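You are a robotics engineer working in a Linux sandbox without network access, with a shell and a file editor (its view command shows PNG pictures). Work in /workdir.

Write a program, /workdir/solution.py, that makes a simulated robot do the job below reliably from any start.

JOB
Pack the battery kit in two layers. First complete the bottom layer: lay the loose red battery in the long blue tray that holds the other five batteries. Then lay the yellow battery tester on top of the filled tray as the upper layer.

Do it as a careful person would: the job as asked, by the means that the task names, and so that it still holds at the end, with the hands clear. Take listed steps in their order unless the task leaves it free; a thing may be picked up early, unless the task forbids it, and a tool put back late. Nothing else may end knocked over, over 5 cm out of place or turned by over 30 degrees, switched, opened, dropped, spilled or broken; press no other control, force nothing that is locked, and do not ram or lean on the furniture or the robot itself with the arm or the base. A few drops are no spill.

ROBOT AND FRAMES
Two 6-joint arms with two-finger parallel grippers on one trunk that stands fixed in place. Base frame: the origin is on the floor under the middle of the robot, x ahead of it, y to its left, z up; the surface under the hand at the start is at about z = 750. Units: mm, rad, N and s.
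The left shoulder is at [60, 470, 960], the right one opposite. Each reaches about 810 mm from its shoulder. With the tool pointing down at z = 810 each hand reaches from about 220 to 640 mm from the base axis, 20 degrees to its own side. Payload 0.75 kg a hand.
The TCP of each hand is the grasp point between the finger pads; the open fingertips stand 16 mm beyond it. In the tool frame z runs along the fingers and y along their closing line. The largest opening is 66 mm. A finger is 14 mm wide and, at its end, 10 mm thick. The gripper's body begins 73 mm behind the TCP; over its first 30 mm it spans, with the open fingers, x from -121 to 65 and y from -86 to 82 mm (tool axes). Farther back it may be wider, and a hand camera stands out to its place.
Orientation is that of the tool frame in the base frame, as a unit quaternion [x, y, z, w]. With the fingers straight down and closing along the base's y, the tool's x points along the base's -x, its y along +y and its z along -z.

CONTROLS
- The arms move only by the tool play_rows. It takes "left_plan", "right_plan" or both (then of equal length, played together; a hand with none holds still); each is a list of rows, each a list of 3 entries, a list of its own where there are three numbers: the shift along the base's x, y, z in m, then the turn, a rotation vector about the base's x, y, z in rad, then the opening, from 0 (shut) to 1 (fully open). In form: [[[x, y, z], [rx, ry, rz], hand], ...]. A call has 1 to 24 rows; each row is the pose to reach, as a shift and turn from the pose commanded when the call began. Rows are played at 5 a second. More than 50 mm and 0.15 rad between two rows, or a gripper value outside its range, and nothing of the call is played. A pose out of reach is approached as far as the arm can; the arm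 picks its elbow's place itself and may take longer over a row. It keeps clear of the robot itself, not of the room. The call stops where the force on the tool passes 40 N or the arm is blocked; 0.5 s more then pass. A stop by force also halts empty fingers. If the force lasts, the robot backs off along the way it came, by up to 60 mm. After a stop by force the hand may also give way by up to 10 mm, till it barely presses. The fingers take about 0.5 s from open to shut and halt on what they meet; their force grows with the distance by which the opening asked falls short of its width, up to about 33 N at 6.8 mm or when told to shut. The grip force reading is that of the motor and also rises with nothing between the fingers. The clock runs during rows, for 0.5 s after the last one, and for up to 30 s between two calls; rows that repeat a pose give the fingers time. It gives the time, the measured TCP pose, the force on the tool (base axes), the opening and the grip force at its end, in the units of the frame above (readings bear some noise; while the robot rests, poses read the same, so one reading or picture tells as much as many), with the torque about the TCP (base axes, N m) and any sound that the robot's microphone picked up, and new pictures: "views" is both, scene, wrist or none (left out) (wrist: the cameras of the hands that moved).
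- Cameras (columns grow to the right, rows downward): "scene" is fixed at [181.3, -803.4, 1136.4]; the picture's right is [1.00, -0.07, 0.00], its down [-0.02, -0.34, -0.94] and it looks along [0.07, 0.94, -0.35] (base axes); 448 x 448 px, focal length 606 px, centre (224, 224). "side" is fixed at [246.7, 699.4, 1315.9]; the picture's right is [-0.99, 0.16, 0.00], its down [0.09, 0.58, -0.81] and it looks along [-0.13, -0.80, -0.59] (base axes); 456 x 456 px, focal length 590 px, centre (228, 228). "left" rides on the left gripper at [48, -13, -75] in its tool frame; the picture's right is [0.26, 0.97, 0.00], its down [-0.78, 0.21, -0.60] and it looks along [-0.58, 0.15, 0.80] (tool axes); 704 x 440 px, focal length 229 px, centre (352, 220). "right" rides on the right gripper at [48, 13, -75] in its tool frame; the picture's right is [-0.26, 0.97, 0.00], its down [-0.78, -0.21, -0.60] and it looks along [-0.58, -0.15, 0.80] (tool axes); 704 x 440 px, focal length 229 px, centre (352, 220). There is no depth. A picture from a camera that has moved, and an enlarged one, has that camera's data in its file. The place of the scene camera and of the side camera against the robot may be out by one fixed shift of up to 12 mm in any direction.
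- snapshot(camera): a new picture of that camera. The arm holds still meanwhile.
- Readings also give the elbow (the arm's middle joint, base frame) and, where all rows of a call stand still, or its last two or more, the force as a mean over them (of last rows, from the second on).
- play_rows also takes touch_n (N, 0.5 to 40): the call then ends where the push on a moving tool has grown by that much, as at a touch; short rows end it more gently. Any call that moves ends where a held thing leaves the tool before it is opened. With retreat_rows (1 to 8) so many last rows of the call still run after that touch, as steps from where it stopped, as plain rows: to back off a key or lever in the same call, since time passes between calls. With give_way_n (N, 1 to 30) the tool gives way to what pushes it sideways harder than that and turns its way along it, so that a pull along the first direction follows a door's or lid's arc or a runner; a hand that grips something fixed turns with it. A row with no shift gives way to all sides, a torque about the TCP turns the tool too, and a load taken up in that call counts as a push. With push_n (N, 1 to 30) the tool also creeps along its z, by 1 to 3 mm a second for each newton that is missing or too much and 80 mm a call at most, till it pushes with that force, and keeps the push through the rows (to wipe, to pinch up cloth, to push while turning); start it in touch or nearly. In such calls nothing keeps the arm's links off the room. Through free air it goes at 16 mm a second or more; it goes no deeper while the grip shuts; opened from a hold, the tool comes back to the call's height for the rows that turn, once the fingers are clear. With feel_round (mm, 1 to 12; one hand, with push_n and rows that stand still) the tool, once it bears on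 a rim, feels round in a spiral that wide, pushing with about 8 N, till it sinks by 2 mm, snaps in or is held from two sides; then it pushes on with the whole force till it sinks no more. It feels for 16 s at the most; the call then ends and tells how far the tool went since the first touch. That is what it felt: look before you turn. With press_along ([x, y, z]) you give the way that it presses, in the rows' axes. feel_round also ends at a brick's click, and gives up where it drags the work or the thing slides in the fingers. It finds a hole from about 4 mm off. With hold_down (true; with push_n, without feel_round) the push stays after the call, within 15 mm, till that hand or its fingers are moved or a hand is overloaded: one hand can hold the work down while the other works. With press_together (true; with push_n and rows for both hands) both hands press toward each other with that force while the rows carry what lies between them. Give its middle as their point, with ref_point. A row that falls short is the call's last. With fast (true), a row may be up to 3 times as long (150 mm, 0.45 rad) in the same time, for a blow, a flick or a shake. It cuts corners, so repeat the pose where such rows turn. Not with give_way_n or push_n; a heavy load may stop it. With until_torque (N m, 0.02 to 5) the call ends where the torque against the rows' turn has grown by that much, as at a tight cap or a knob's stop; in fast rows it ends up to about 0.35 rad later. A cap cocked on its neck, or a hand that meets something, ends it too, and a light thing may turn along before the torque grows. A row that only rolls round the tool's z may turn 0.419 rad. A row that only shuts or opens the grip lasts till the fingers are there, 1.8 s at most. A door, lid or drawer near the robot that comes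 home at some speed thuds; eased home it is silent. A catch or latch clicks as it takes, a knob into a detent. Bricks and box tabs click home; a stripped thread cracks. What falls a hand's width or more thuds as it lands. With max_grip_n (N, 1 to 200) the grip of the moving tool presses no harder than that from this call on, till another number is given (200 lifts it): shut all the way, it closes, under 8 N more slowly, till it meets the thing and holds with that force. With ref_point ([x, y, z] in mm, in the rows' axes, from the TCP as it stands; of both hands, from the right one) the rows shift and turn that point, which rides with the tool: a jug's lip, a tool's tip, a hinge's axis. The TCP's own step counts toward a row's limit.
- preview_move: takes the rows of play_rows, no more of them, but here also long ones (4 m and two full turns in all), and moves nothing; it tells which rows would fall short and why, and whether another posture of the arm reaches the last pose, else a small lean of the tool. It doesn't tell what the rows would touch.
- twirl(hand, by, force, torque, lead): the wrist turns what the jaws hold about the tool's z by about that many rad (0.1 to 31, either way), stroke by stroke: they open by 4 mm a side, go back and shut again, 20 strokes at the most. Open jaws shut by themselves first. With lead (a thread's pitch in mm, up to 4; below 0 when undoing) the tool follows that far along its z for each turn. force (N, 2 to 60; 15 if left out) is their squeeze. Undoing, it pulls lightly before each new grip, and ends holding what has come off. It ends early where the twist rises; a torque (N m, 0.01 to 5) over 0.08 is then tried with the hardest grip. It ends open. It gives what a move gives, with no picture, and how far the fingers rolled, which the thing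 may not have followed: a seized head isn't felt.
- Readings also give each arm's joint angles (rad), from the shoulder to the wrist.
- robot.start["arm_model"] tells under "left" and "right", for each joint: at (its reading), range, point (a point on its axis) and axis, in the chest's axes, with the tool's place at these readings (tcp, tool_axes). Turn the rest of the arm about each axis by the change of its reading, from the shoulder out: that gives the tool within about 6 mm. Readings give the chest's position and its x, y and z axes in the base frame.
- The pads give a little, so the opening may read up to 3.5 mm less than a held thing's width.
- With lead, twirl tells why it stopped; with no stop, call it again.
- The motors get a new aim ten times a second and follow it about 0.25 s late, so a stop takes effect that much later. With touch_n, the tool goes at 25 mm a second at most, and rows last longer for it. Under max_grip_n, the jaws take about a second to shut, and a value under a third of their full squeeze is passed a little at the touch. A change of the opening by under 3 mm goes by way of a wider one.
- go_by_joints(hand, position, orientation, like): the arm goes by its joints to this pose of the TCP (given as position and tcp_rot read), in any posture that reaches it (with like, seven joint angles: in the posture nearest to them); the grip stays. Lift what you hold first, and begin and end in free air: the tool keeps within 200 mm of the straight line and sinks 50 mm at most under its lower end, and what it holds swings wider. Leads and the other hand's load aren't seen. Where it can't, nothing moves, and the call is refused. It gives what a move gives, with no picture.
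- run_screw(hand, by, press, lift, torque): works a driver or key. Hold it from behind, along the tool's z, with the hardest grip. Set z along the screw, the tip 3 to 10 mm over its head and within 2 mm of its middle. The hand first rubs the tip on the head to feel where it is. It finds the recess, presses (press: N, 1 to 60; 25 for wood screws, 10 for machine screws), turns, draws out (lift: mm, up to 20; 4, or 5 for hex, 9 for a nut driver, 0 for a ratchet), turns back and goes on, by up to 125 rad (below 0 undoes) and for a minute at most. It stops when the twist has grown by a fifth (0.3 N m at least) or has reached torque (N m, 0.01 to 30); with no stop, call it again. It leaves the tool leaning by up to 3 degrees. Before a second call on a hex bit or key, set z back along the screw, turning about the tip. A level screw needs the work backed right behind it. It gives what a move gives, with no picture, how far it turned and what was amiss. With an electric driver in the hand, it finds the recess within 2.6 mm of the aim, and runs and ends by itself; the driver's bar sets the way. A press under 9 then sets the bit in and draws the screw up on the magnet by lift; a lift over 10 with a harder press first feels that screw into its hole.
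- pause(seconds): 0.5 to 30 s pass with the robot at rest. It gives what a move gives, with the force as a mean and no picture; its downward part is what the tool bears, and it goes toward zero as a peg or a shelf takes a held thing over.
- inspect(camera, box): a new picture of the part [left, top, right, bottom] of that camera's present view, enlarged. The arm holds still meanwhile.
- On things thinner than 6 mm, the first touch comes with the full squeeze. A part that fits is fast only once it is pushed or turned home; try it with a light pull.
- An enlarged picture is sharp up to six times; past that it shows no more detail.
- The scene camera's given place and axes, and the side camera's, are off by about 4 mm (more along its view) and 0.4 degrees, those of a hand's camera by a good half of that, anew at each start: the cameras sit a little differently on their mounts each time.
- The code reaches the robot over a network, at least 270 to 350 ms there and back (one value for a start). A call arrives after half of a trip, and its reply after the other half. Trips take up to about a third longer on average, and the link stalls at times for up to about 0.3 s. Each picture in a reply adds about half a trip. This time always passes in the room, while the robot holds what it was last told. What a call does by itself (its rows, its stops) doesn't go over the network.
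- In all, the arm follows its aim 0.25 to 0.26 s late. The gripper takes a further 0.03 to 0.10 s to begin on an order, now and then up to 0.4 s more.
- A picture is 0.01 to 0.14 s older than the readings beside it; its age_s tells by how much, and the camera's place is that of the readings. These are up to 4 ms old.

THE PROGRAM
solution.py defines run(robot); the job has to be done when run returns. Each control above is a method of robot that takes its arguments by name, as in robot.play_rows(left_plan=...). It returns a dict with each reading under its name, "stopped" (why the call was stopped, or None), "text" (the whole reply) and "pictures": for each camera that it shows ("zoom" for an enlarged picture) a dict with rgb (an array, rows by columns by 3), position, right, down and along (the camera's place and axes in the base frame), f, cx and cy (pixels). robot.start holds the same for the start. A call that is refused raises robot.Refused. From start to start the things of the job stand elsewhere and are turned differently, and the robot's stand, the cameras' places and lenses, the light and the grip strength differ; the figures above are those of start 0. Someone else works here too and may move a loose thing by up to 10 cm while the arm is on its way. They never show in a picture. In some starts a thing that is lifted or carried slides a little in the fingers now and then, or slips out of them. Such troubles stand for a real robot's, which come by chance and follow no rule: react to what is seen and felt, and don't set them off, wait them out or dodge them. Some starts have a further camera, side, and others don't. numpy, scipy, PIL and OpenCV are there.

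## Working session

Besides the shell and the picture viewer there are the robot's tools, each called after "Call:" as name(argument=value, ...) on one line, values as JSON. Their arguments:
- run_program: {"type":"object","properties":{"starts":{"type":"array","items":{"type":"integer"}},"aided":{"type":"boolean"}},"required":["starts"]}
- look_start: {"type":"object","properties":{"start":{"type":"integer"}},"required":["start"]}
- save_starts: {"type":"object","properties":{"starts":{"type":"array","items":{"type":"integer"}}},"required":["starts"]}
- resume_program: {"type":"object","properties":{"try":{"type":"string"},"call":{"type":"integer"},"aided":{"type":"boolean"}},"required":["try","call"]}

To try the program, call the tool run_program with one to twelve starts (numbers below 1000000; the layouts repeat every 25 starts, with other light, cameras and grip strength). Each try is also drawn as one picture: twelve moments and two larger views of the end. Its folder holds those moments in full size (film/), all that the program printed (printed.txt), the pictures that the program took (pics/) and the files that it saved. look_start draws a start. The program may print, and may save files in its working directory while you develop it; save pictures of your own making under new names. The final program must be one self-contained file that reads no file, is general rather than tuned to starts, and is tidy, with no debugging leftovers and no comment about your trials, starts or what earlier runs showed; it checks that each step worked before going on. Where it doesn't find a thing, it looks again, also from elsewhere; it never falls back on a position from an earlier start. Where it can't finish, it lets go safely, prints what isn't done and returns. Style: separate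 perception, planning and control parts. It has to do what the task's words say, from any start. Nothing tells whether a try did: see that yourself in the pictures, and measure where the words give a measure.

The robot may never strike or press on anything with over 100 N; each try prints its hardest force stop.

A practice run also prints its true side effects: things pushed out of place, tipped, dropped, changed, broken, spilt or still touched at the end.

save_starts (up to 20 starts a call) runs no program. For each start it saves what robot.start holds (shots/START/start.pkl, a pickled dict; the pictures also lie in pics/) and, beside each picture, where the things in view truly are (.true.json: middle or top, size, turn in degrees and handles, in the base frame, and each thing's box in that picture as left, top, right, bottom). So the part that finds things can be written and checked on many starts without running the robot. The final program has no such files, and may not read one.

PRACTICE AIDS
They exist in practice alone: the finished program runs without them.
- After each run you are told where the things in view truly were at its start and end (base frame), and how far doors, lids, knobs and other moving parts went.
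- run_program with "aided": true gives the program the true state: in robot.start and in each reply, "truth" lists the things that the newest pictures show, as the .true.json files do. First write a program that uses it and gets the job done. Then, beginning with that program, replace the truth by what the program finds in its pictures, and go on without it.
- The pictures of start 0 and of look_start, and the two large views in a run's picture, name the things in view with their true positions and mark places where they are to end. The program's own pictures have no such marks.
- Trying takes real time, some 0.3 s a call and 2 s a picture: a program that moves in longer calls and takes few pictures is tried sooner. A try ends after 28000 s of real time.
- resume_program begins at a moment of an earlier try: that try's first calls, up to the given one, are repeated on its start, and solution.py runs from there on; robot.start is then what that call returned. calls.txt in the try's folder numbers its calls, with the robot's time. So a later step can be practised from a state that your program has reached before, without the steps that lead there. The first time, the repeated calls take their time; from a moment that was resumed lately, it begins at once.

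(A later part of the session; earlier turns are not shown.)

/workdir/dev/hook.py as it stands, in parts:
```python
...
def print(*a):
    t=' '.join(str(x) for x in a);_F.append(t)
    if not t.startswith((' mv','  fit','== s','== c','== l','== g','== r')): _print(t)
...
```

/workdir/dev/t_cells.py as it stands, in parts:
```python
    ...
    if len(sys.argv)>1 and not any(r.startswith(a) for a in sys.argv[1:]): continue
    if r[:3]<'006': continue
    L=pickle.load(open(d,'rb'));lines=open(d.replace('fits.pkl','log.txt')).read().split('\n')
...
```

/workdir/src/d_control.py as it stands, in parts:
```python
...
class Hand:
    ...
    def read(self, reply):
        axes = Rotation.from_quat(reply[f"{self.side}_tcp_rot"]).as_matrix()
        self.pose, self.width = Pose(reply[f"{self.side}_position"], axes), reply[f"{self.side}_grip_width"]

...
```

View /workdir/pics/a.png

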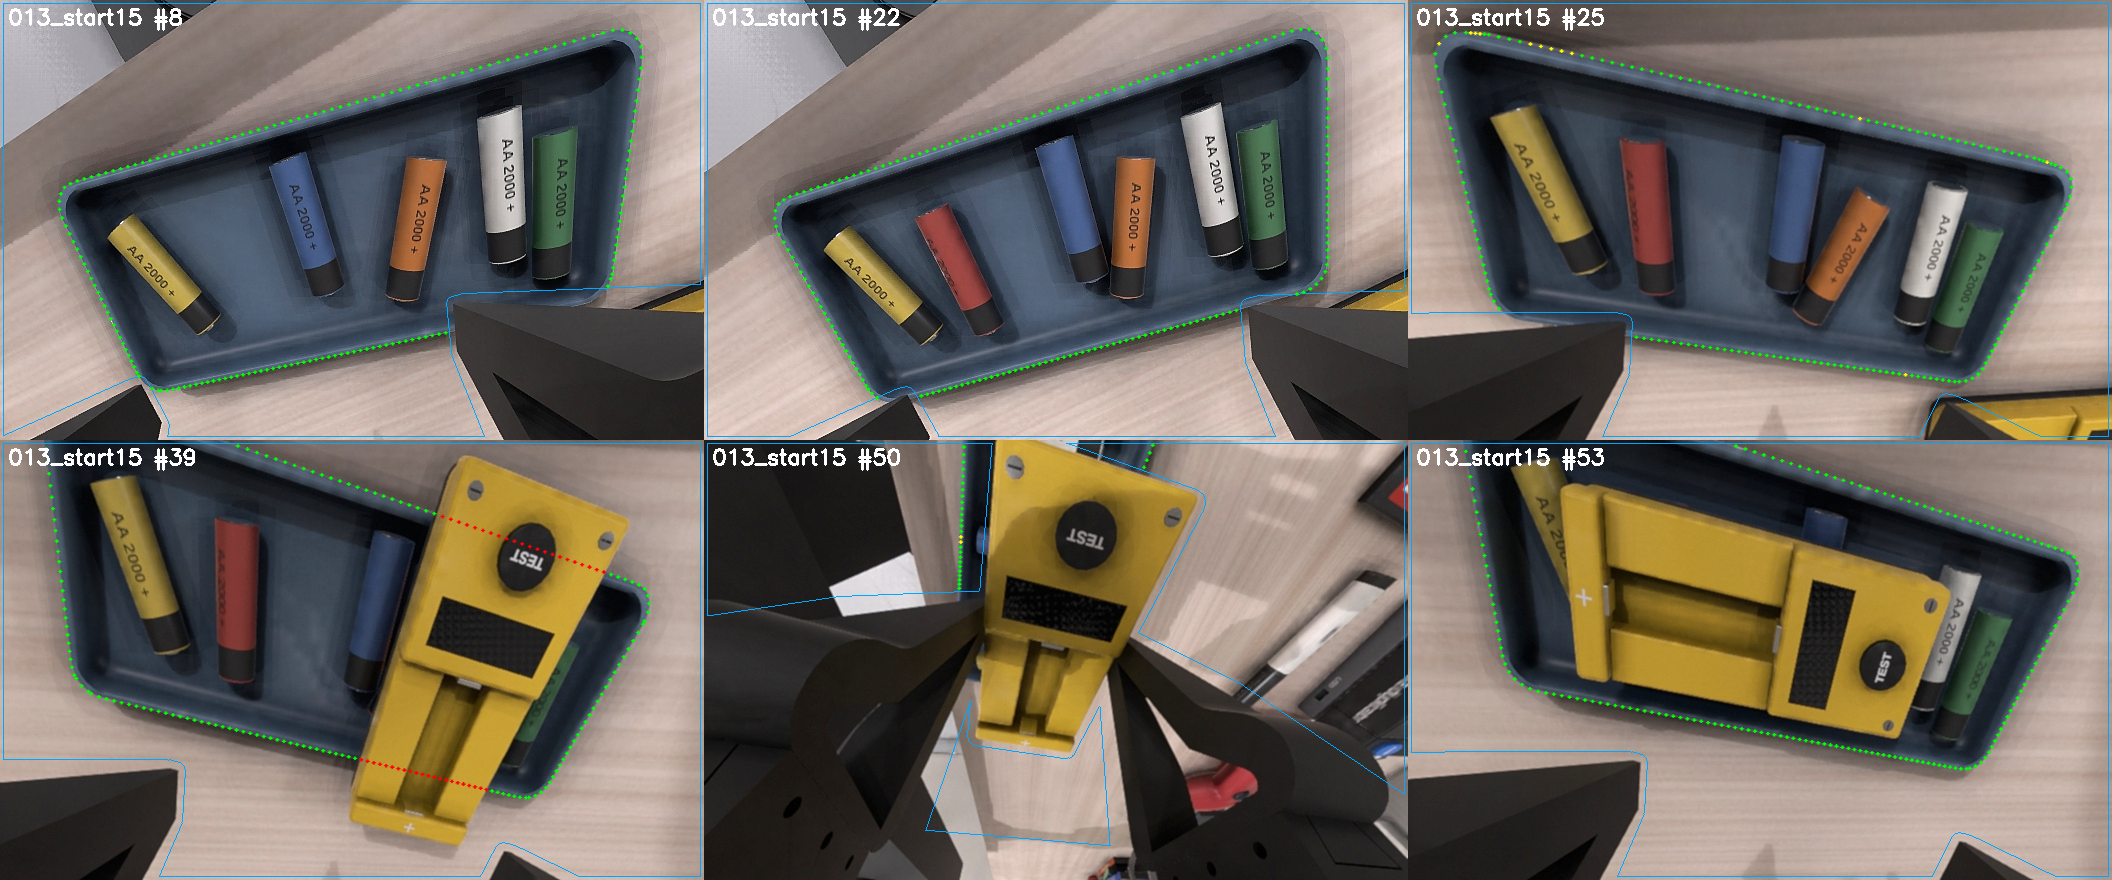

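```bash
cd /workdir/dev; sed -i "s/if r\[:3\]<'006': continue/if r[:3]<'007': continue/" t_cells.py; python3 t_cells.py; cat ../runs/013_start15/printed.txt | head -20; sed -n 38,46p ../runs/013_start15/calls.txt | cut -c1-250
```

```text
007_start1 [40.   0.  10.7] 100 {'yellow': np.float64(75.7)} moved {'yellow': np.float64(1.5)} red [ 34.81 -10.29]
007_start2 [40.   0.  10.7] 100 {'yellow': np.float64(76.6)} moved {'yellow': np.float64(7.8)} red [42.3   7.59]
007_start6 [40.   0.  10.7] 95 {'yellow': np.float64(75.4), 'orange': np.float64(-26.1)} moved {'yellow': np.float64(1.0)} red [39.67  6.78]
008_start18 [-38.    0.   10.7] 90 {'yellow': np.float64(-72.5)} moved {'yellow': np.float64(-2.3)} red [-42.44   9.21]
008_start3 [-40.    0.   10.7] 95 {'yellow': np.float64(-75.5), 'blue': np.float64(-12.5), 'orange': np.float64(27.4)} moved {'yellow': np.float64(-6.0), 'blue': np.float64(0.3), 'orange': np.float64(0.4)} red [-44.7   -9.16]
008_start7 [40.   0.  10.7] 100 {'yellow': np.float64(77.0), 'blue': np.float64(13.5), 'orange': np.float64(-28.2)} moved {'yellow': np.float64(0.8), 'blue': np.float64(-3.8), 'orange': np.float64(-0.0)} red [39.32 -6.88]
008_start8 [-40.    0.   10.7] 95 {'yellow': np.float64(-71.8), 'blue': np.float64(-10.9), 'orange': np.float64(28.1)} moved {'yellow': np.float64(-9.1), 'blue': np.float64(2.5), 'orange': np.float64(0.4)} red [-41.82  -7.22]
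009_start11 [-40.    0.   10.7] 95 {'yellow': np.float64(-78.5), 'orange': np.float64(28.3)} moved {'yellow': np.float64(2.5), 'orange': np.float64(0.3)} red None
009_start14 [40.   0.  10.7] 100 {'yellow': np.float64(76.6), 'blue': np.float64(14.8), 'orange': np.float64(-29.0)} moved {'yellow': np.float64(-0.1), 'orange': np.float64(-0.8)} red None
009_start4 [40.   0.  10.7] 100 {'yellow': np.float64(76.8), 'blue': np.float64(13.2), 'orange': np.float64(-29.4)} moved {'yellow': np.float64(-0.3), 'blue': np.float64(-0.4), 'orange': np.float64(0.1)} red None
010_start11 [-38.    0.   10.7] 90 {'yellow': np.float64(-76.3), 'blue': np.float64(-9.5), 'orange': np.float64(28.4)} moved {'yellow': np.float64(0.0), 'blue': np.float64(-1.4), 'orange': np.float64(0.0)} red None
010_start13 [40.   0.  10.7] 100 {'yellow': np.float64(76.9), 'blue': np.float64(16.5), 'orange': np.float64(-29.7)} moved {'yellow': np.float64(0.1), 'blue': np.float64(-9.8), 'orange': np.float64(3.6)} red [36.15 -7.14]
010_start14 [40.   0.  10.7] 100 {'yellow': np.float64(76.6), 'blue': np.float64(14.2), 'orange': np.float64(-29.5)} moved {'yellow': np.float64(4.5), 'blue': np.float64(-2.4), 'orange': np.float64(-0.0)} red [44.19  6.74]
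011_start14 [40.   0.  10.7] 100 {'yellow': np.float64(76.5), 'blue': np.float64(15.8), 'orange': np.float64(-29.7)} moved {'yellow': np.float64(3.2), 'orange': np.float64(0.1)} red [43.1   6.33]
011_start16 [-40.    0.   10.7] 90 {'yellow': np.float64(-78.1), 'blue': np.float64(-10.3), 'orange': np.float64(27.9)} moved {'yellow': np.float64(-4.2), 'orange': np.float64(0.5)} red [-41.02   4.75]
011_start9 [40.   0.  10.7] 100 {'yellow': np.float64(76.8), 'blue': np.float64(13.6), 'orange': np.float64(-29.5)} moved {'yellow': np.float64(-0.0), 'blue': np.float64(-5.9), 'orange': np.float64(0.1)} red [38.99 -8.72]
012_start11 [-40.    0.   10.7] 100 {'yellow': np.float64(-78.4), 'orange': np.float64(28.4)} moved {'yellow': np.float64(-4.4), 'orange': np.float64(0.1)} red [-43.05   4.96]
012_start9 [40.   0.  10.7] 100 {'yellow': np.float64(76.7), 'blue': np.float64(15.3), 'orange': np.float64(-29.3)} moved {'yellow': np.float64(0.0), 'blue': np.float64(-9.3), 'orange': np.float64(-0.1)} red [37.68 -9.43]
013_start10 [40.   0.  10.7] 100 {'yellow': np.float64(74.5), 'orange': np.float64(-28.6)} moved {'yellow': np.float64(3.5), 'orange': np.float64(-0.5)} red [43.19 -9.05]
013_start15 [-40.    0.   10.7] 95 {'blue': np.float64(-11.8), 'orange': np.float64(27.8)} moved {'blue': np.float64(19.0), 'orange': np.float64(-2.0)} red [-43.04   5.11]
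== packed battery True [-43.   -0.6   8.8] -85 [-0.3 -0. ]
== packed tester False [38.6 -1.  19.7] 89 [ 0.4 -0.4]
== packed tester True [-12.6   0.4  17.9] 0 [0.7 0.4]
The kit is packed.
38 63.2 s play_rows
39 63.5 s snapshot
40 67.0 s play_rows
41 70.0 s play_rows
42 72.2 s play_rows
43 75.4 s play_rows
44 77.7 s play_rows
45 79.4 s play_rows
46 79.7 s snapshot
```

View /workdir/pics/a.png

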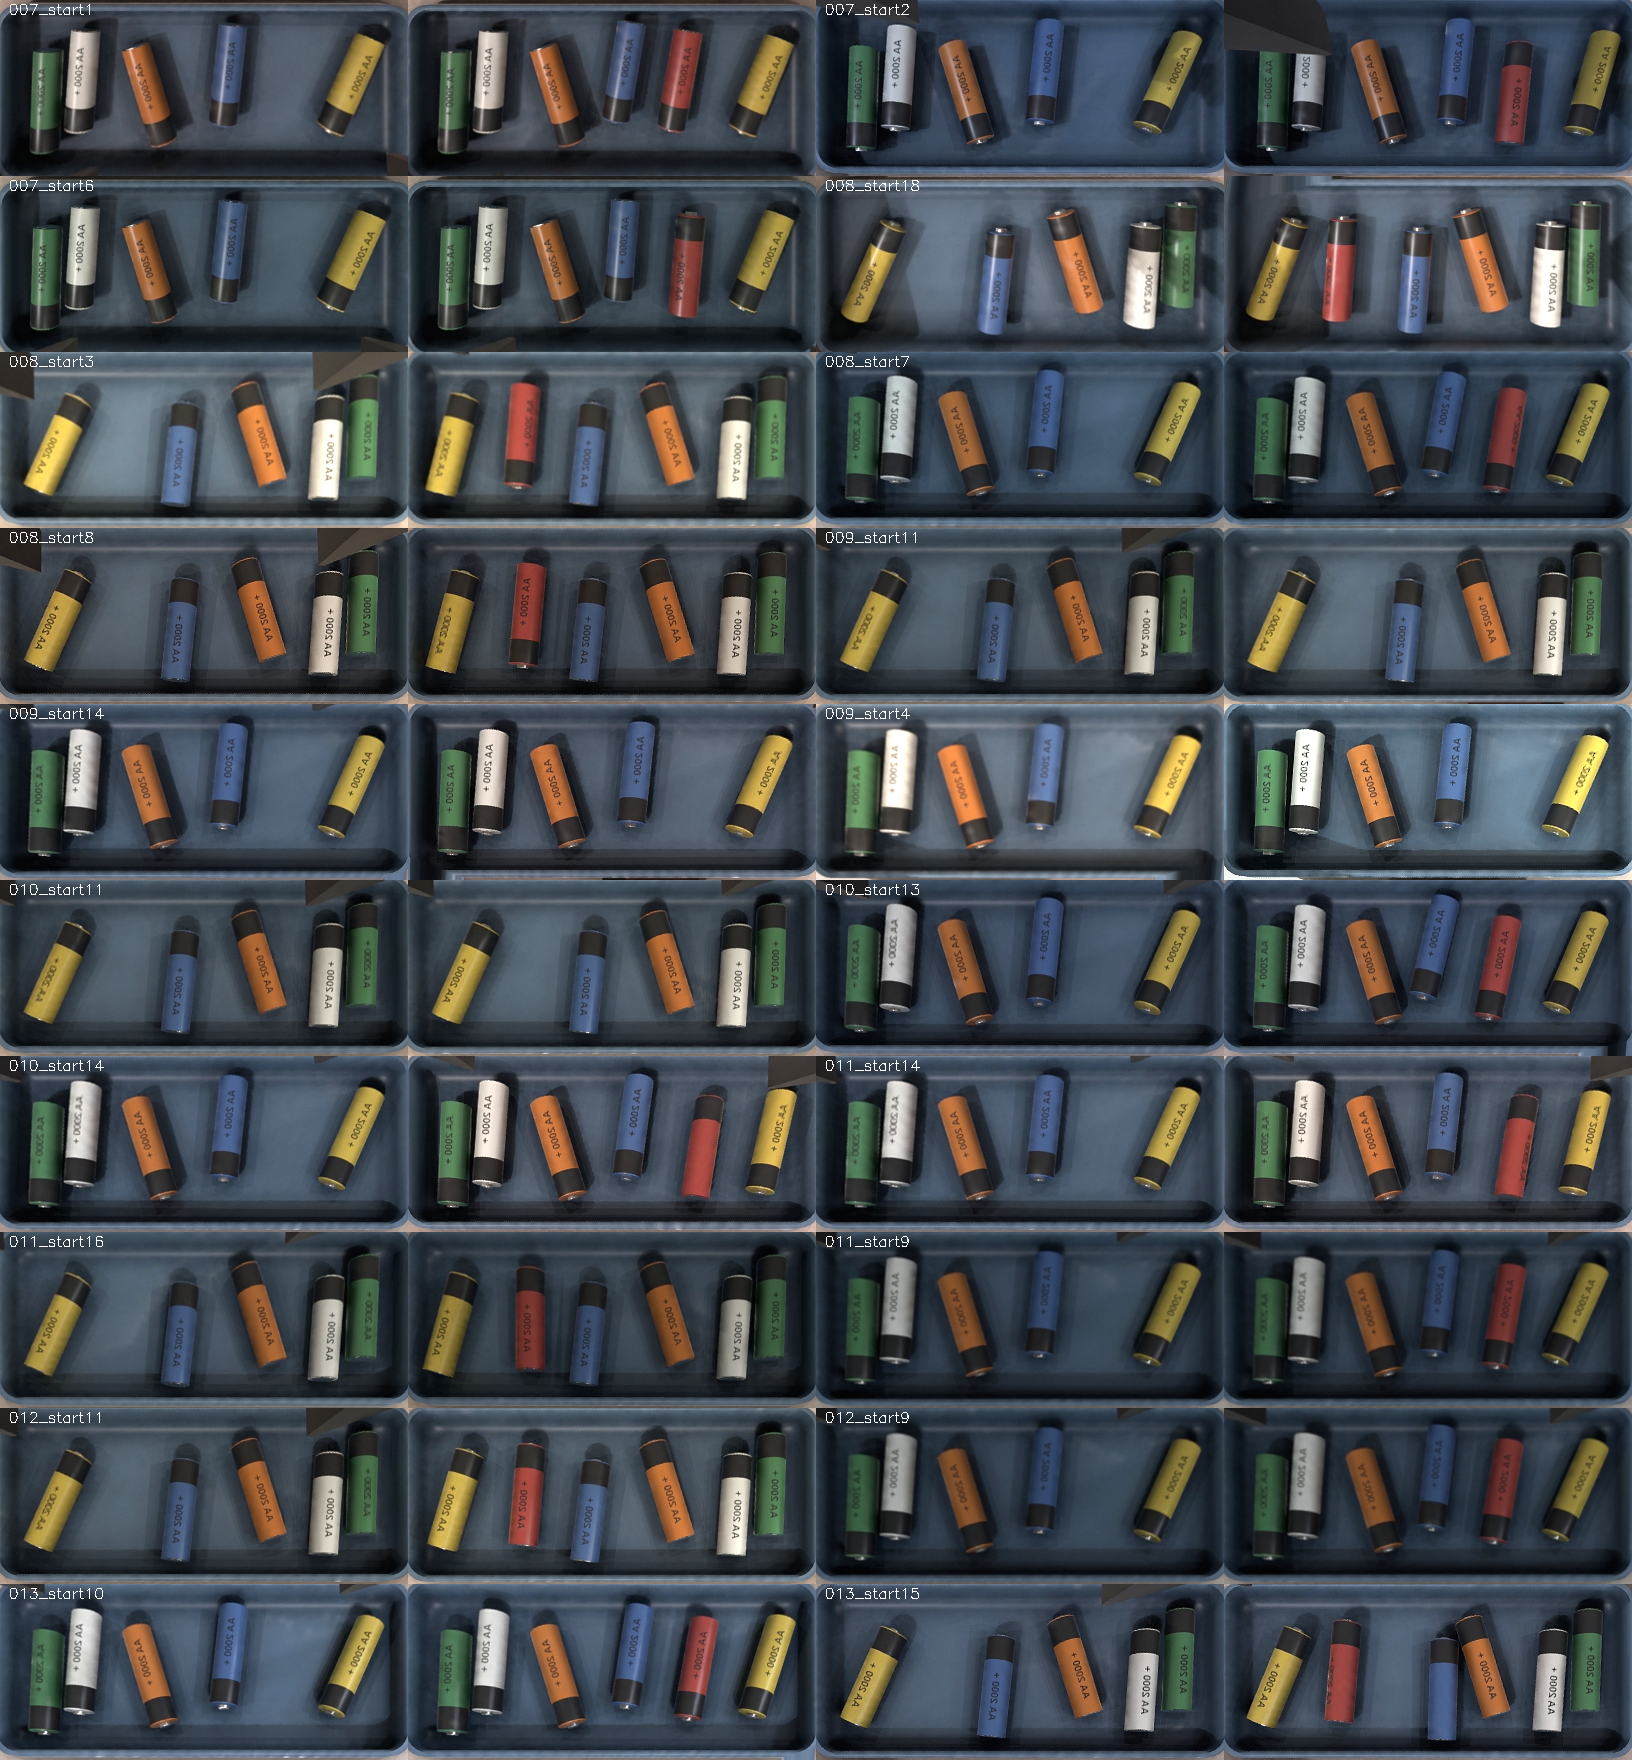

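```bash
cd /workdir; for r in runs/00[7-9]* runs/01*; do echo "--- $r"; awk '/== shut_on/{n++} {L[NR]=$0} /== release -> +2[0-9]/{c=0; for(i=NR-7;i<NR;i++) if(L[i]~/ mv/) print L[i]; exit}' $r/log.txt | sed 's/  */ /g; s/ mv c[0-9]* t[0-9.]*//' | cut -c1-120; done
```

```text
--- runs/007_start1
 r [360. -42. 797.5] err [0.8 1. 4. ] rot [ 0.2 -0.3 -0.1] F [0.6, 1.8, 4.9] w 12.7 
 r [360.3 -42.8 772.8] err [-0.3 -1. -0.5] rot [-0.1 -0.1 0. ] F [1.4, 1.9, 5.7] w 12.7 T
--- runs/007_start2
 r [380.8 69.2 799.5] err [-0.2 0.8 -0.1] rot [0. 0. 0.] F [-13.6, -21.0, 1.8] w 12.3 
 r [381.4 69.2 774.6] err [0.6 2.5 4.1] rot [ 0.4 -0.5 -0.1] F [2.0, 2.7, 4.2] w 12.3 T
 r [381.5 71.2 774.6] err [ 0.1 -0.1 0.8] rot [-0.1 -0.1 0.1] F [2.5, 4.5, 4.8] w 12.3 T
 r [381.5 71. 774.6] err [-0.1 -0.2 -0.5] rot [ 0.1 0.1 -0.1] F [1.0, 0.6, 5.6] w 12.3 T
--- runs/007_start6
 r [419. -27. 795.7] err [-0.3 0.2 1.2] rot [ 0.2 0. -0. ] F [-5.0, -6.4, 3.6] w 12.6 
 r [419.4 -26.2 770.7] err [-1.5 -0.4 -0.4] rot [-0.3 0.3 0.1] F [-2.4, -2.0, -2.2] w 12.5 T STOP
--- runs/008_start18
 r [ 264.1 -108.3 800.1] err [-0.1 1.7 -0.3] rot [ 0. -0.2 -0.1] F [1.9, 1.8, 3.9] w 12.6 
 r [ 264.1 -108.3 799.8] err [-1.1 -0.6 -1.7] rot [-0.2 0.3 0.2] F [4.1, 7.3, 0.9] w 12.6 
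 r [ 264.6 -109.1 768.9] err [2.4 1.6 6.6] rot [ 0.5 -0.5 -0.2] F [1.9, -0.2, 6.0] w 12.6 T
 r [ 266.2 -108.3 768.9] err [0.9 0.9 0.4] rot [ 0.5 -0.2 0.1] F [0.3, 1.4, 9.0] w 12.6 T
--- runs/008_start3
 r [ 335.7 -146.5 801.4] err [0.8 4.1 3.6] rot [ 0.3 -0.4 -0.2] F [1.9, 3.3, 6.2] w 12.7 
 r [ 335.7 -146.5 801.4] err [-0.1 0.3 -0.4] rot [ 0. 0.1 -0.1] F [2.1, 4.4, 5.0] w 12.7 
 r [ 334.7 -145. 773.7] err [ 1. -1. 1.1] rot [ 0.1 -0.1 -0.1] F [0.3, 0.7, 8.3] w 12.7 T
 r [ 335.6 -145.9 773.7] err [0.6 0.3 0.1] rot [ 0.1 -0.1 0. ] F [-0.8, -1.4, 8.5] w 12.7 T
--- runs/008_start7
 r [437.5 -63.6 797.8] err [1.5 2.3 3.8] rot [ 0.4 -0. -0.1] F [2.8, 2.2, 5.3] w 12.6 
 r [437.5 -63.6 797.8] err [-0.7 -0.3 -2.2] rot [-0.1 0.1 -0. ] F [4.5, 4.6, 3.9] w 12.6 
 r [438.1 -64.3 772.2] err [-0.8 1.1 1.7] rot [ 0.2 -0. 0.1] F [3.6, 2.7, 4.6] w 12.6 T
 r [437.5 -63.4 772.2] err [-0.7 -0.1 -0. ] rot [-0. 0. 0.1] F [-0.9, 0.4, 4.5] w 12.6 T
--- runs/008_start8
 r [ 430.2 -161.7 797.9] err [-1.7 1.2 -0.6] rot [-0.1 -0.1 -0.1] F [1.9, 2.2, 4.9] w 12.7 
 r [ 430.2 -161.7 797.3] err [-0.5 -0.9 -0.9] rot [-0. 0.1 0.1] F [-5.1, -3.0, 3.5] w 12.7 
 r [ 429.9 -160. 771.9] err [ 0.5 -1.1 0.8] rot [ 0.2 0.1 -0.2] F [-2.5, -2.4, 6.0] w 12.7 T
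 r [ 430.3 -161. 771.9] err [ 0. -0.5 0.2] rot [-0. 0.1 -0. ] F [-4.4, -4.5, 4.8] w 12.7 T
--- runs/009_start11
 r [293.6 4.2 800.9] err [-1.2 2.1 3.9] rot [ 0.1 -0.5 0.1] F [1.7, 3.1, 5.3] w 13.0 
 r [293.6 4.2 800.9] err [-1.3 0.2 -0.7] rot [-0.1 0.1 0.1] F [0.5, 4.8, 5.1] w 13.0 
 r [293.2 4.5 787. ] err [-0.1 -1.2 -0.9] rot [-0. 0.1 0.1] F [-1.3, -1.9, 5.1] w 13.0 T
 r [292.9 3.5 871. ] err [ -1.5 -4.1 -23.4] rot [-1.9 1.1 -0.3] F [0.3, -0.2, -8.4] w 21.7 
--- runs/009_start14
 r [277.8 -3. 799.3] err [0. 0.8 0.2] rot [0. 0. 0.] F [-5.7, -9.0, 2.0] w 12.9 
 r [278.2 -1. 786.9] err [ 0.3 -0.6 2.6] rot [-0.2 0.2 -0.1] F [-3.7, -8.1, 3.7] w 12.9 T
 r [278.2 -1.3 786.9] err [0.5 0.1 0.6] rot [0. 0. 0.] F [-4.0, -7.2, 3.6] w 12.9 T
 r [278.8 -1. 870.8] err [ -1.9 -3.6 -22.8] rot [-2. 1. 0.] F [-1.3, -3.4, -8.4] w 21.7 
--- runs/009_start4
 r [237.4 33.5 803.4] err [-0.5 -0.9 -2.3] rot [-0.4 0.1 -0. ] F [2.3, 7.6, 3.5] w 12.8 
 r [236.8 31.9 789.3] err [1.1 1.8 3.7] rot [ 0.4 -0.1 -0. ] F [0.1, 1.4, 4.2] w 12.8 T
 r [237.4 33.2 789.3] err [ 0.7 0.5 -0.3] rot [0. 0. 0.] F [-0.1, 1.5, 3.9] w 12.8 T
 r [238. 34.2 871.4] err [ -2.1 -6.7 -25. ] rot [-2.6 1. 0.1] F [-0.2, -1.3, -8.2] w 21.7 
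--- runs/010_start11
 r [293.4 3.9 800.6] err [0.3 0.9 4.3] rot [0.1 0. 0.1] F [0.5, 1.2, 5.7] w 13.1 
 r [293.4 3.9 800.6] err [-0.1 0.3 -0.1] rot [ 0.1 -0.1 0. ] F [2.1, 3.3, 5.0] w 13.1 
 r [293.4 4.1 786.5] err [-0.6 -0.4 -0.3] rot [0. 0. 0.1] F [1.2, 2.9, 4.6] w 13.1 T
 r [292.6 3.7 871. ] err [ -2.1 -4.7 -24.5] rot [-2.4 0.8 -0. ] F [-0.1, -0.2, -8.1] w 21.8 
--- runs/010_start13
 r [337.9 -71.5 806.9] err [-0.5 0.9 -2.2] rot [-0.1 0.2 -0.1] F [4.0, 7.2, 2.5] w 13.1 
 r [337.8 -71.6 793. ] err [0.7 1.1 4.6] rot [ 0.4 -0.2 -0. ] F [2.5, 4.2, 5.4] w 13.1 T
 r [337.9 -71.1 793. ] err [ 0.5 0.2 -0.2] rot [0. 0. 0.] F [1.8, 3.1, 5.5] w 13.1 T
 r [338.7 -71.5 871.6] err [ -4.5 -5.7 -24.3] rot [-2.2 1.9 0. ] F [-0.6, -2.0, -9.7] w 22.2 
--- runs/010_start14
 r [277. -3. 800.1] err [-0. 0.9 0. ] rot [0. 0. 0.] F [-7.2, -13.6, 2.2] w 13.0 
 r [278.3 -0.6 786.7] err [-0.6 -1. 0.9] rot [-0.3 0.2 -0.1] F [-5.2, -11.3, 4.9] w 13.0 T
 r [277.8 -1.5 786.7] err [ 0.7 0.8 -0.6] rot [0. 0. 0.] F [-6.0, -12.7, 2.1] w 13.0 T
 r [279. 0. 871.2] err [ -1.6 -3.2 -20.2] rot [-2. 0.8 0.1] F [-1.5, -3.0, -8.5] w 21.8 
--- runs/011_start14
 r [277.2 -2.7 800.4] err [-4.7 0.8 -0. ] rot [-0.4 -0. 0.1] F [-7.5, -15.9, 3.2] w 12.9 
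 r [277.2 -2.7 800.4] err [-0.3 1.1 -0.5] rot [0.3 0.1 0. ] F [-5.9, -12.1, 1.7] w 12.5 
 r [278. -0.6 786.2] err [-1. 0.1 0.2] rot [-0.4 0.6 -0.1] F [-8.5, -16.5, 2.6] w 12.5 T
 r [277.3 -0.3 870.8] err [ 0.7 -2.3 -20.1] rot [-1.9 0.9 -0.2] F [0.1, -1.5, -7.6] w 21.4 
--- runs/011_start16
 r [350.3 -19.5 800.5] err [-0.2 1.3 3.7] rot [ 0.2 -0.1 0. ] F [3.0, 4.1, 5.5] w 13.1 
 r [350.3 -19.8 786.7] err [-1.3 0.3 0.9] rot [-0.1 0.1 0. ] F [2.5, 4.5, 3.8] w 13.1 T
 r [349.1 -19.6 786.7] err [-0.4 -0.1 -0. ] rot [-0. 0.2 -0. ] F [1.6, 1.7, 4.9] w 13.1 T
 r [348.7 -19.6 871.1] err [ -1.8 -4.5 -27.2] rot [-2.7 1.1 -0.1] F [-1.4, -0.4, -8.9] w 22.2 
--- runs/011_start9
 r [322.7 -74.6 797.3] err [-0.7 -1. 0.3] rot [ 0.1 -0.1 0. ] F [-9.4, -15.0, 1.3] w 12.6 
 r [323. -74.8 786.9] err [-1. -1. -0.] rot [-0.4 0.2 -0.1] F [-8.3, -13.6, 4.8] w 12.6 T
 r [323.3 -74.6 872. ] err [ -0.7 -1.7 -18.5] rot [-1.7 1. -0.1] F [-1.0, -1.7, -9.2] w 21.6 
--- runs/012_start11
 r [294.2 2.6 800.8] err [-1.4 1.8 3. ] rot [ 0.1 -0.3 0.2] F [1.6, 3.4, 4.1] w 12.8 
 r [294.2 2.6 800.8] err [-0. 0.4 -0.2] rot [0. 0. 0.] F [0.8, 4.5, 4.3] w 12.8 
 r [293.8 4.1 787. ] err [ 0.1 -1.6 -1.2] rot [-0.1 0.2 0. ] F [1.9, 1.9, 3.7] w 12.8 T
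 r [293.7 2.6 871. ] err [ -2.4 -4.2 -23. ] rot [-2.1 1.2 0.1] F [-0.8, -0.3, -8.1] w 21.5 
--- runs/012_start9
 r [322.8 -73.1 801.4] err [-0.8 -0.3 -2.8] rot [-0.2 0.3 0.1] F [2.3, 5.9, 4.0] w 12.4 
 r [322.9 -73.3 787.4] err [ 0.7 -0.8 2. ] rot [ 0.1 -0.1 -0.2] F [-3.0, -3.6, 3.3] w 12.4 T
 r [323.4 -73.9 787.4] err [ 0.3 -0.2 -0.4] rot [-0.1 0.1 -0. ] F [-3.5, -5.0, 4.0] w 12.4 T
 r [323.9 -73.9 872. ] err [ -1.6 -4.4 -20.6] rot [-2.2 1. -0.2] F [-0.4, -1.6, -9.4] w 21.3 
--- runs/013_start10
 r [371. -61.8 798.3] err [0.1 1.3 1.2] rot [0.1 0.3 0.1] F [-2.2, -2.9, 5.0] w 12.8 
 r [371.2 -62.8 772.4] err [0.2 2.4 2. ] rot [ 0.2 -0.3 -0.1] F [2.2, 3.9, 5.2] w 12.8 T
 r [371.2 -60.7 772.4] err [0.2 0.1 0.1] rot [0. 0. 0.] F [1.3, 3.0, 5.5] w 12.8 T
 r [372.1 -61.3 870.9] err [ -5. -4.5 -25.7] rot [-2. 1.9 0.6] F [0.3, 0.1, -8.3] w 22.0 
--- runs/013_start15
 r [291.9 -28.4 798.9] err [-0.3 -0.4 0. ] rot [ 0.1 0. -0.1] F [10.7, 19.1, -6.8] w 13.0 
 r [291.6 -28. 770.6] err [ 2.7 5.9 21.6] rot [ 2.2 -1.2 0.1] F [2.5, 4.0, 4.5] w 13.0 T
 r [291.6 -24.8 770.6] err [ 0.5 -0.6 -0.7] rot [ 0. 0. -0.1] F [0.9, 1.2, 4.4] w 13.0 T
 r [292.2 -25.5 871.4] err [ -3.3 -5.8 -24. ] rot [-2.2 1.1 -0.3] F [0.0, -0.6, -8.7] w 21.9 
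```

```bash
cd /workdir; python3 - <<'E'
import pickle,numpy as np
s=pickle.load(open('shots/0/start.pkl','rb'))
print({k:v for k,v in s.items() if k not in('pictures','text','arm_model')})
for j in s['arm_model']['right'].items(): print(j)
E
```

```text
{'stopped': None, 'time_s': 0.0, 'left_position': [345.4, 78.6, 969.1], 'left_tcp_rot': [0.001, 1.0, 0.005, -0.004], 'left_ft_force': [-0.2, -0.4, 0.3], 'left_ft_torque': [0.02, 0.05, 0.0], 'left_grip_width': 66.0, 'left_gripper_force': 0.0, 'left_joint angles': [0.941, 0.469, 0.0, 1.208, 0.002, 1.48, 0.939], 'left_elbow': [173.7, 316.6, 1201.5], 'right_position': [357.1, -217.6, 1042.1], 'right_tcp_rot': [0.0, 1.0, -0.003, -0.005], 'right_ft_force': [-0.8, 0.0, -1.0], 'right_ft_torque': [0.03, -0.01, 0.0], 'right_grip_width': 66.0, 'right_gripper_force': 0.1, 'right_joint angles': [0.703, 0.11, 0.0, 1.492, 0.002, 1.55, 0.702], 'right_elbow': [127.6, -409.5, 1251.9], 'chest position': [-0.0, -0.1, 960.1], 'chest axes': [[1.0, -0.0002, 0.0], [0.0002, 1.0, 0.0], [0.0, 0.0, 1.0]]}
('at', [0.70337, 0.11065, 0.0, 1.49243, 0.00122, 1.5502, 0.70162])
('range', [[-3.05433, 3.05433], [-1.81514, 1.22173], [0.0, 0.0], [0.03491, 3.10669], [-3.05433, 3.05433], [-1.8326, 2.19911], [-3.05433, 3.05433]])
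('point', [[60.0, -470.0, -48.1], [60.0, -470.0, 0.0], [60.0, -470.0, 0.0], [130.4, -410.3, 291.6], [282.8, -281.0, 285.1], [359.1, -216.3, 281.9], [358.0, -217.0, 177.2]])
('axis', [[0.0, 0.0, 1.0], [-0.6468, 0.7626, 0.0], [0.0, 0.0, 0.0], [-0.6468, 0.7626, 0.0], [0.7622, 0.6465, -0.0323], [-0.6468, 0.7627, 0.0013], [-0.0097, -0.0066, -0.9999]])
('slides', [False, False, False, False, False, False, False])
('tcp', [357.2, -217.7, 82.2])
('tool_axes', [[-1.0, -0.0009, 0.0089], [-0.001, 1.0, -0.0066], [-0.0089, -0.0066, -0.9999]])
```

```bash
cd /workdir/dev; cat > t_play.py <<'E'
import re,glob,numpy as np
num=lambda s:np.array([float(x) for x in s.replace(',',' ').split()])
for f in sorted(glob.glob('/workdir/runs/*/log.txt')):
    M=[];L=open(f).read().split('\n')
    for i,l in enumerate(L):
        m=re.match(r' mv c(\d+) t\S+ (\w) \[(.*?)\] err \[(.*?)\] rot \[(.*?)\] F \[(.*?)\] w (\S+) ?(.*)',l)
        if m: M.append((m.group(2),*[num(m.group(k)) for k in (3,4,5,6)],float(m.group(7)),m.group(8)))
    out={'l':[], 'r':[]}
    for a,b in zip(M,M[1:]):
        if a[0]==b[0] and a[6]=='T' and b[6]=='' and b[1][2]>a[1][2]+50 and np.linalg.norm((b[1]-a[1])[:2])<8:
            sh=np.array([60,470 if a[0]=='l' else -470]);d=a[1][:2]-sh;r=np.linalg.norm(d);u=d/r
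            out[a[0]].append(f"r{r:.0f} dn{a[4][2]*r/1e3:.1f} up{b[4][2]*r/1e3:.1f} dz/r{-b[2][2]/r*57.3:.1f} rot{np.linalg.norm(b[3][:2]):.1f} rad{b[2][:2]@u:.1f}")
    for k in out:
        if out[k]: print(f.split('/')[-2],k,' | '.join(out[k][:3]))
E
python3 t_play.py
```

```text
007_start1 l r388 dn2.2 up-4.1 dz/r2.3 rot1.6 rad-4.6 | r378 dn2.3 up-4.8 dz/r2.6 rot2.4 rad-7.9 | r599 dn3.1 up-5.3 dz/r2.9 rot1.8 rad-6.3
007_start1 r r522 dn3.0 up-4.3 dz/r2.8 rot2.6 rad-6.9
007_start2 l r388 dn2.4 up-3.9 dz/r2.6 rot2.6 rad-8.8 | r503 dn5.4 up-5.0 dz/r2.7 rot3.0 rad-7.0
007_start2 r r305 dn5.4 up-3.4 dz/r2.5 rot2.2 rad-7.6 | r629 dn3.5 up-4.9 dz/r3.0 rot1.1 rad-6.5
007_start6 l r486 dn2.7 up-4.0 dz/r1.7 rot1.6 rad-2.9 | r477 dn2.1 up-4.4 dz/r2.5 rot2.4 rad-4.7 | r477 dn2.1 up-3.6 dz/r2.2 rot1.6 rad-2.3
007_start6 r r432 dn3.7 up-3.9 dz/r2.3 rot2.5 rad-6.1 | r533 dn2.1 up-4.7 dz/r2.9 rot2.7 rad-6.7 | r532 dn1.8 up-4.6 dz/r2.7 rot2.7 rad-5.6
008_start18 l r326 dn2.0 up-3.6 dz/r2.0 rot2.3 rad-8.1 | r618 dn2.1 up-4.9 dz/r2.4 rot0.7 rad-1.2
008_start18 r r311 dn2.8 up-3.4 dz/r2.1 rot2.3 rad-7.4 | r416 dn3.7 up-3.7 dz/r2.3 rot2.6 rad-6.7
008_start3 l r482 dn2.8 up-5.0 dz/r1.7 rot1.6 rad-2.8 | r471 dn3.2 up-5.3 dz/r2.4 rot2.3 rad-3.6
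008_start3 r r344 dn10.2 up-3.8 dz/r3.6 rot2.8 rad-9.4 | r425 dn3.6 up-4.6 dz/r2.4 rot2.7 rad-6.6 | r562 dn3.0 up-4.7 dz/r1.8 rot1.8 rad-3.2
008_start7 l r421 dn1.9 up-4.2 dz/r2.4 rot2.3 rad-6.3 | r667 dn3.7 up-4.8 dz/r2.5 rot1.4 rad-0.8
008_start7 r r339 dn5.2 up-3.2 dz/r2.2 rot2.3 rad-8.3 | r555 dn2.5 up-4.8 dz/r2.7 rot2.3 rad-4.1
008_start8 r r332 dn7.4 up-3.7 dz/r2.5 rot1.8 rad-5.9 | r482 dn2.3 up-4.1 dz/r2.6 rot2.3 rad-4.5 | r696 dn4.1 up-6.8 dz/r3.0 rot2.9 rad-7.2
009_start11 r r411 dn3.7 up-3.8 dz/r2.4 rot2.0 rad-5.4 | r529 dn2.7 up-4.4 dz/r2.5 rot2.2 rad-4.3 | r529 dn6.1 up-4.4 dz/r2.9 rot3.1 rad-8.3
009_start14 l r533 dn16.3 up-4.1 dz/r5.5 rot6.0 rad-22.4
009_start14 r r410 dn3.7 up-3.6 dz/r2.6 rot1.5 rad-4.4 | r517 dn1.9 up-4.3 dz/r2.5 rot2.2 rad-4.1
009_start4 l r474 dn4.9 up-4.3 dz/r2.7 rot2.8 rad-6.0
009_start4 r r334 dn1.9 up-3.2 dz/r2.2 rot1.8 rad-7.2 | r534 dn2.1 up-4.4 dz/r2.7 rot2.8 rad-7.0
010_start11 r r412 dn3.3 up-4.2 dz/r2.4 rot2.1 rad-6.3 | r528 dn2.4 up-4.3 dz/r2.7 rot2.5 rad-5.1
010_start13 l r508 dn2.5 up-4.3 dz/r2.8 rot2.7 rad-7.5 | r586 dn-0.6 up-3.8 dz/r1.4 rot1.3 rad-0.5
010_start13 r r500 dn2.1 up-4.9 dz/r2.9 rot3.1 rad-8.6 | r486 dn2.7 up-4.7 dz/r2.9 rot2.9 rad-7.2 | r492 dn3.6 up-4.6 dz/r2.9 rot3.0 rad-6.8
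010_start14 l r469 dn-2.1 up-4.3 dz/r0.8 rot1.0 rad-0.3 | r460 dn2.3 up-4.3 dz/r2.2 rot2.1 rad-5.0 | r544 dn2.3 up-4.8 dz/r2.8 rot2.8 rad-4.4
010_start14 r r410 dn3.3 up-3.5 dz/r2.3 rot2.1 rad-5.6 | r517 dn1.1 up-4.4 dz/r2.2 rot2.2 rad-3.6 | r458 dn1.6 up-3.4 dz/r2.3 rot2.2 rad-5.6
011_start14 l r413 dn-0.7 up-3.7 dz/r1.1 rot1.3 rad-3.1 | r418 dn4.4 up-4.1 dz/r2.3 rot2.0 rad-5.8 | r546 dn2.3 up-4.4 dz/r2.8 rot3.1 rad-7.0
011_start14 r r410 dn3.7 up-4.1 dz/r2.4 rot2.1 rad-6.5 | r518 dn1.3 up-3.9 dz/r2.2 rot2.1 rad-1.8 | r598 dn3.9 up-3.1 dz/r2.5 rot0.4 rad-3.0
011_start16 l r422 dn2.2 up-4.1 dz/r2.2 rot1.9 rad-4.3 | r572 dn2.3 up-4.8 dz/r2.7 rot2.9 rad-5.0 | r643 dn6.4 up-2.1 dz/r3.2 rot2.1 rad-9.4
011_start16 r r410 dn4.0 up-4.1 dz/r2.7 rot2.5 rad-6.2 | r535 dn2.6 up-4.8 dz/r2.9 rot2.9 rad-4.8 | r424 dn-0.1 up-3.6 dz/r1.2 rot1.4 rad-3.5
011_start9 l r378 dn1.9 up-3.6 dz/r2.2 rot2.2 rad-8.9 | r594 dn2.3 up-4.9 dz/r2.7 rot2.5 rad-4.4 | r558 dn3.0 up-4.2 dz/r2.6 rot2.0 rad-5.7
011_start9 r r265 dn2.5 up-3.0 dz/r2.2 rot2.0 rad-6.5 | r475 dn2.3 up-4.4 dz/r2.2 rot2.0 rad-1.8 | r561 dn3.6 up-4.9 dz/r2.6 rot1.9 rad-2.5
012_start11 l r362 dn2.1 up-4.2 dz/r2.4 rot2.1 rad-7.8 | r535 dn2.8 up-4.5 dz/r2.7 rot2.6 rad-4.6 | r650 dn5.1 up-2.9 dz/r2.8 rot1.8 rad-6.3
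012_start11 r r412 dn3.3 up-3.8 dz/r2.4 rot1.7 rad-4.3 | r529 dn2.0 up-4.3 dz/r2.5 rot2.4 rad-4.8 | r412 dn2.6 up-3.8 dz/r2.2 rot1.8 rad-5.7
012_start9 l r306 dn1.7 up-3.4 dz/r2.2 rot1.8 rad-5.9 | r593 dn2.7 up-5.1 dz/r2.6 rot2.6 rad-4.8
012_start9 r r265 dn2.3 up-3.0 dz/r2.0 rot2.0 rad-7.8 | r476 dn1.9 up-4.5 dz/r2.5 rot2.4 rad-4.5 | r561 dn3.8 up-4.7 dz/r2.5 rot2.1 rad-2.8
013_start10 l r376 dn2.3 up-4.6 dz/r2.2 rot2.1 rad-5.7 | r610 dn2.9 up-3.2 dz/r2.6 rot1.1 rad-3.3
013_start10 r r324 dn2.1 up-3.7 dz/r2.2 rot2.5 rad-7.1 | r514 dn2.8 up-4.3 dz/r2.9 rot2.8 rad-6.6 | r513 dn2.7 up-5.1 dz/r3.0 rot2.8 rad-8.0
013_start15 l r477 dn2.0 up-4.8 dz/r2.8 rot2.8 rad-7.2 | r494 dn6.0 up-4.3 dz/r2.7 rot2.9 rad-6.5 | r490 dn2.6 up-4.6 dz/r2.8 rot2.8 rad-6.8
013_start15 r r354 dn2.2 up-3.7 dz/r2.3 rot2.3 rad-7.9 | r502 dn2.2 up-4.4 dz/r2.7 rot2.5 rad-6.7
```

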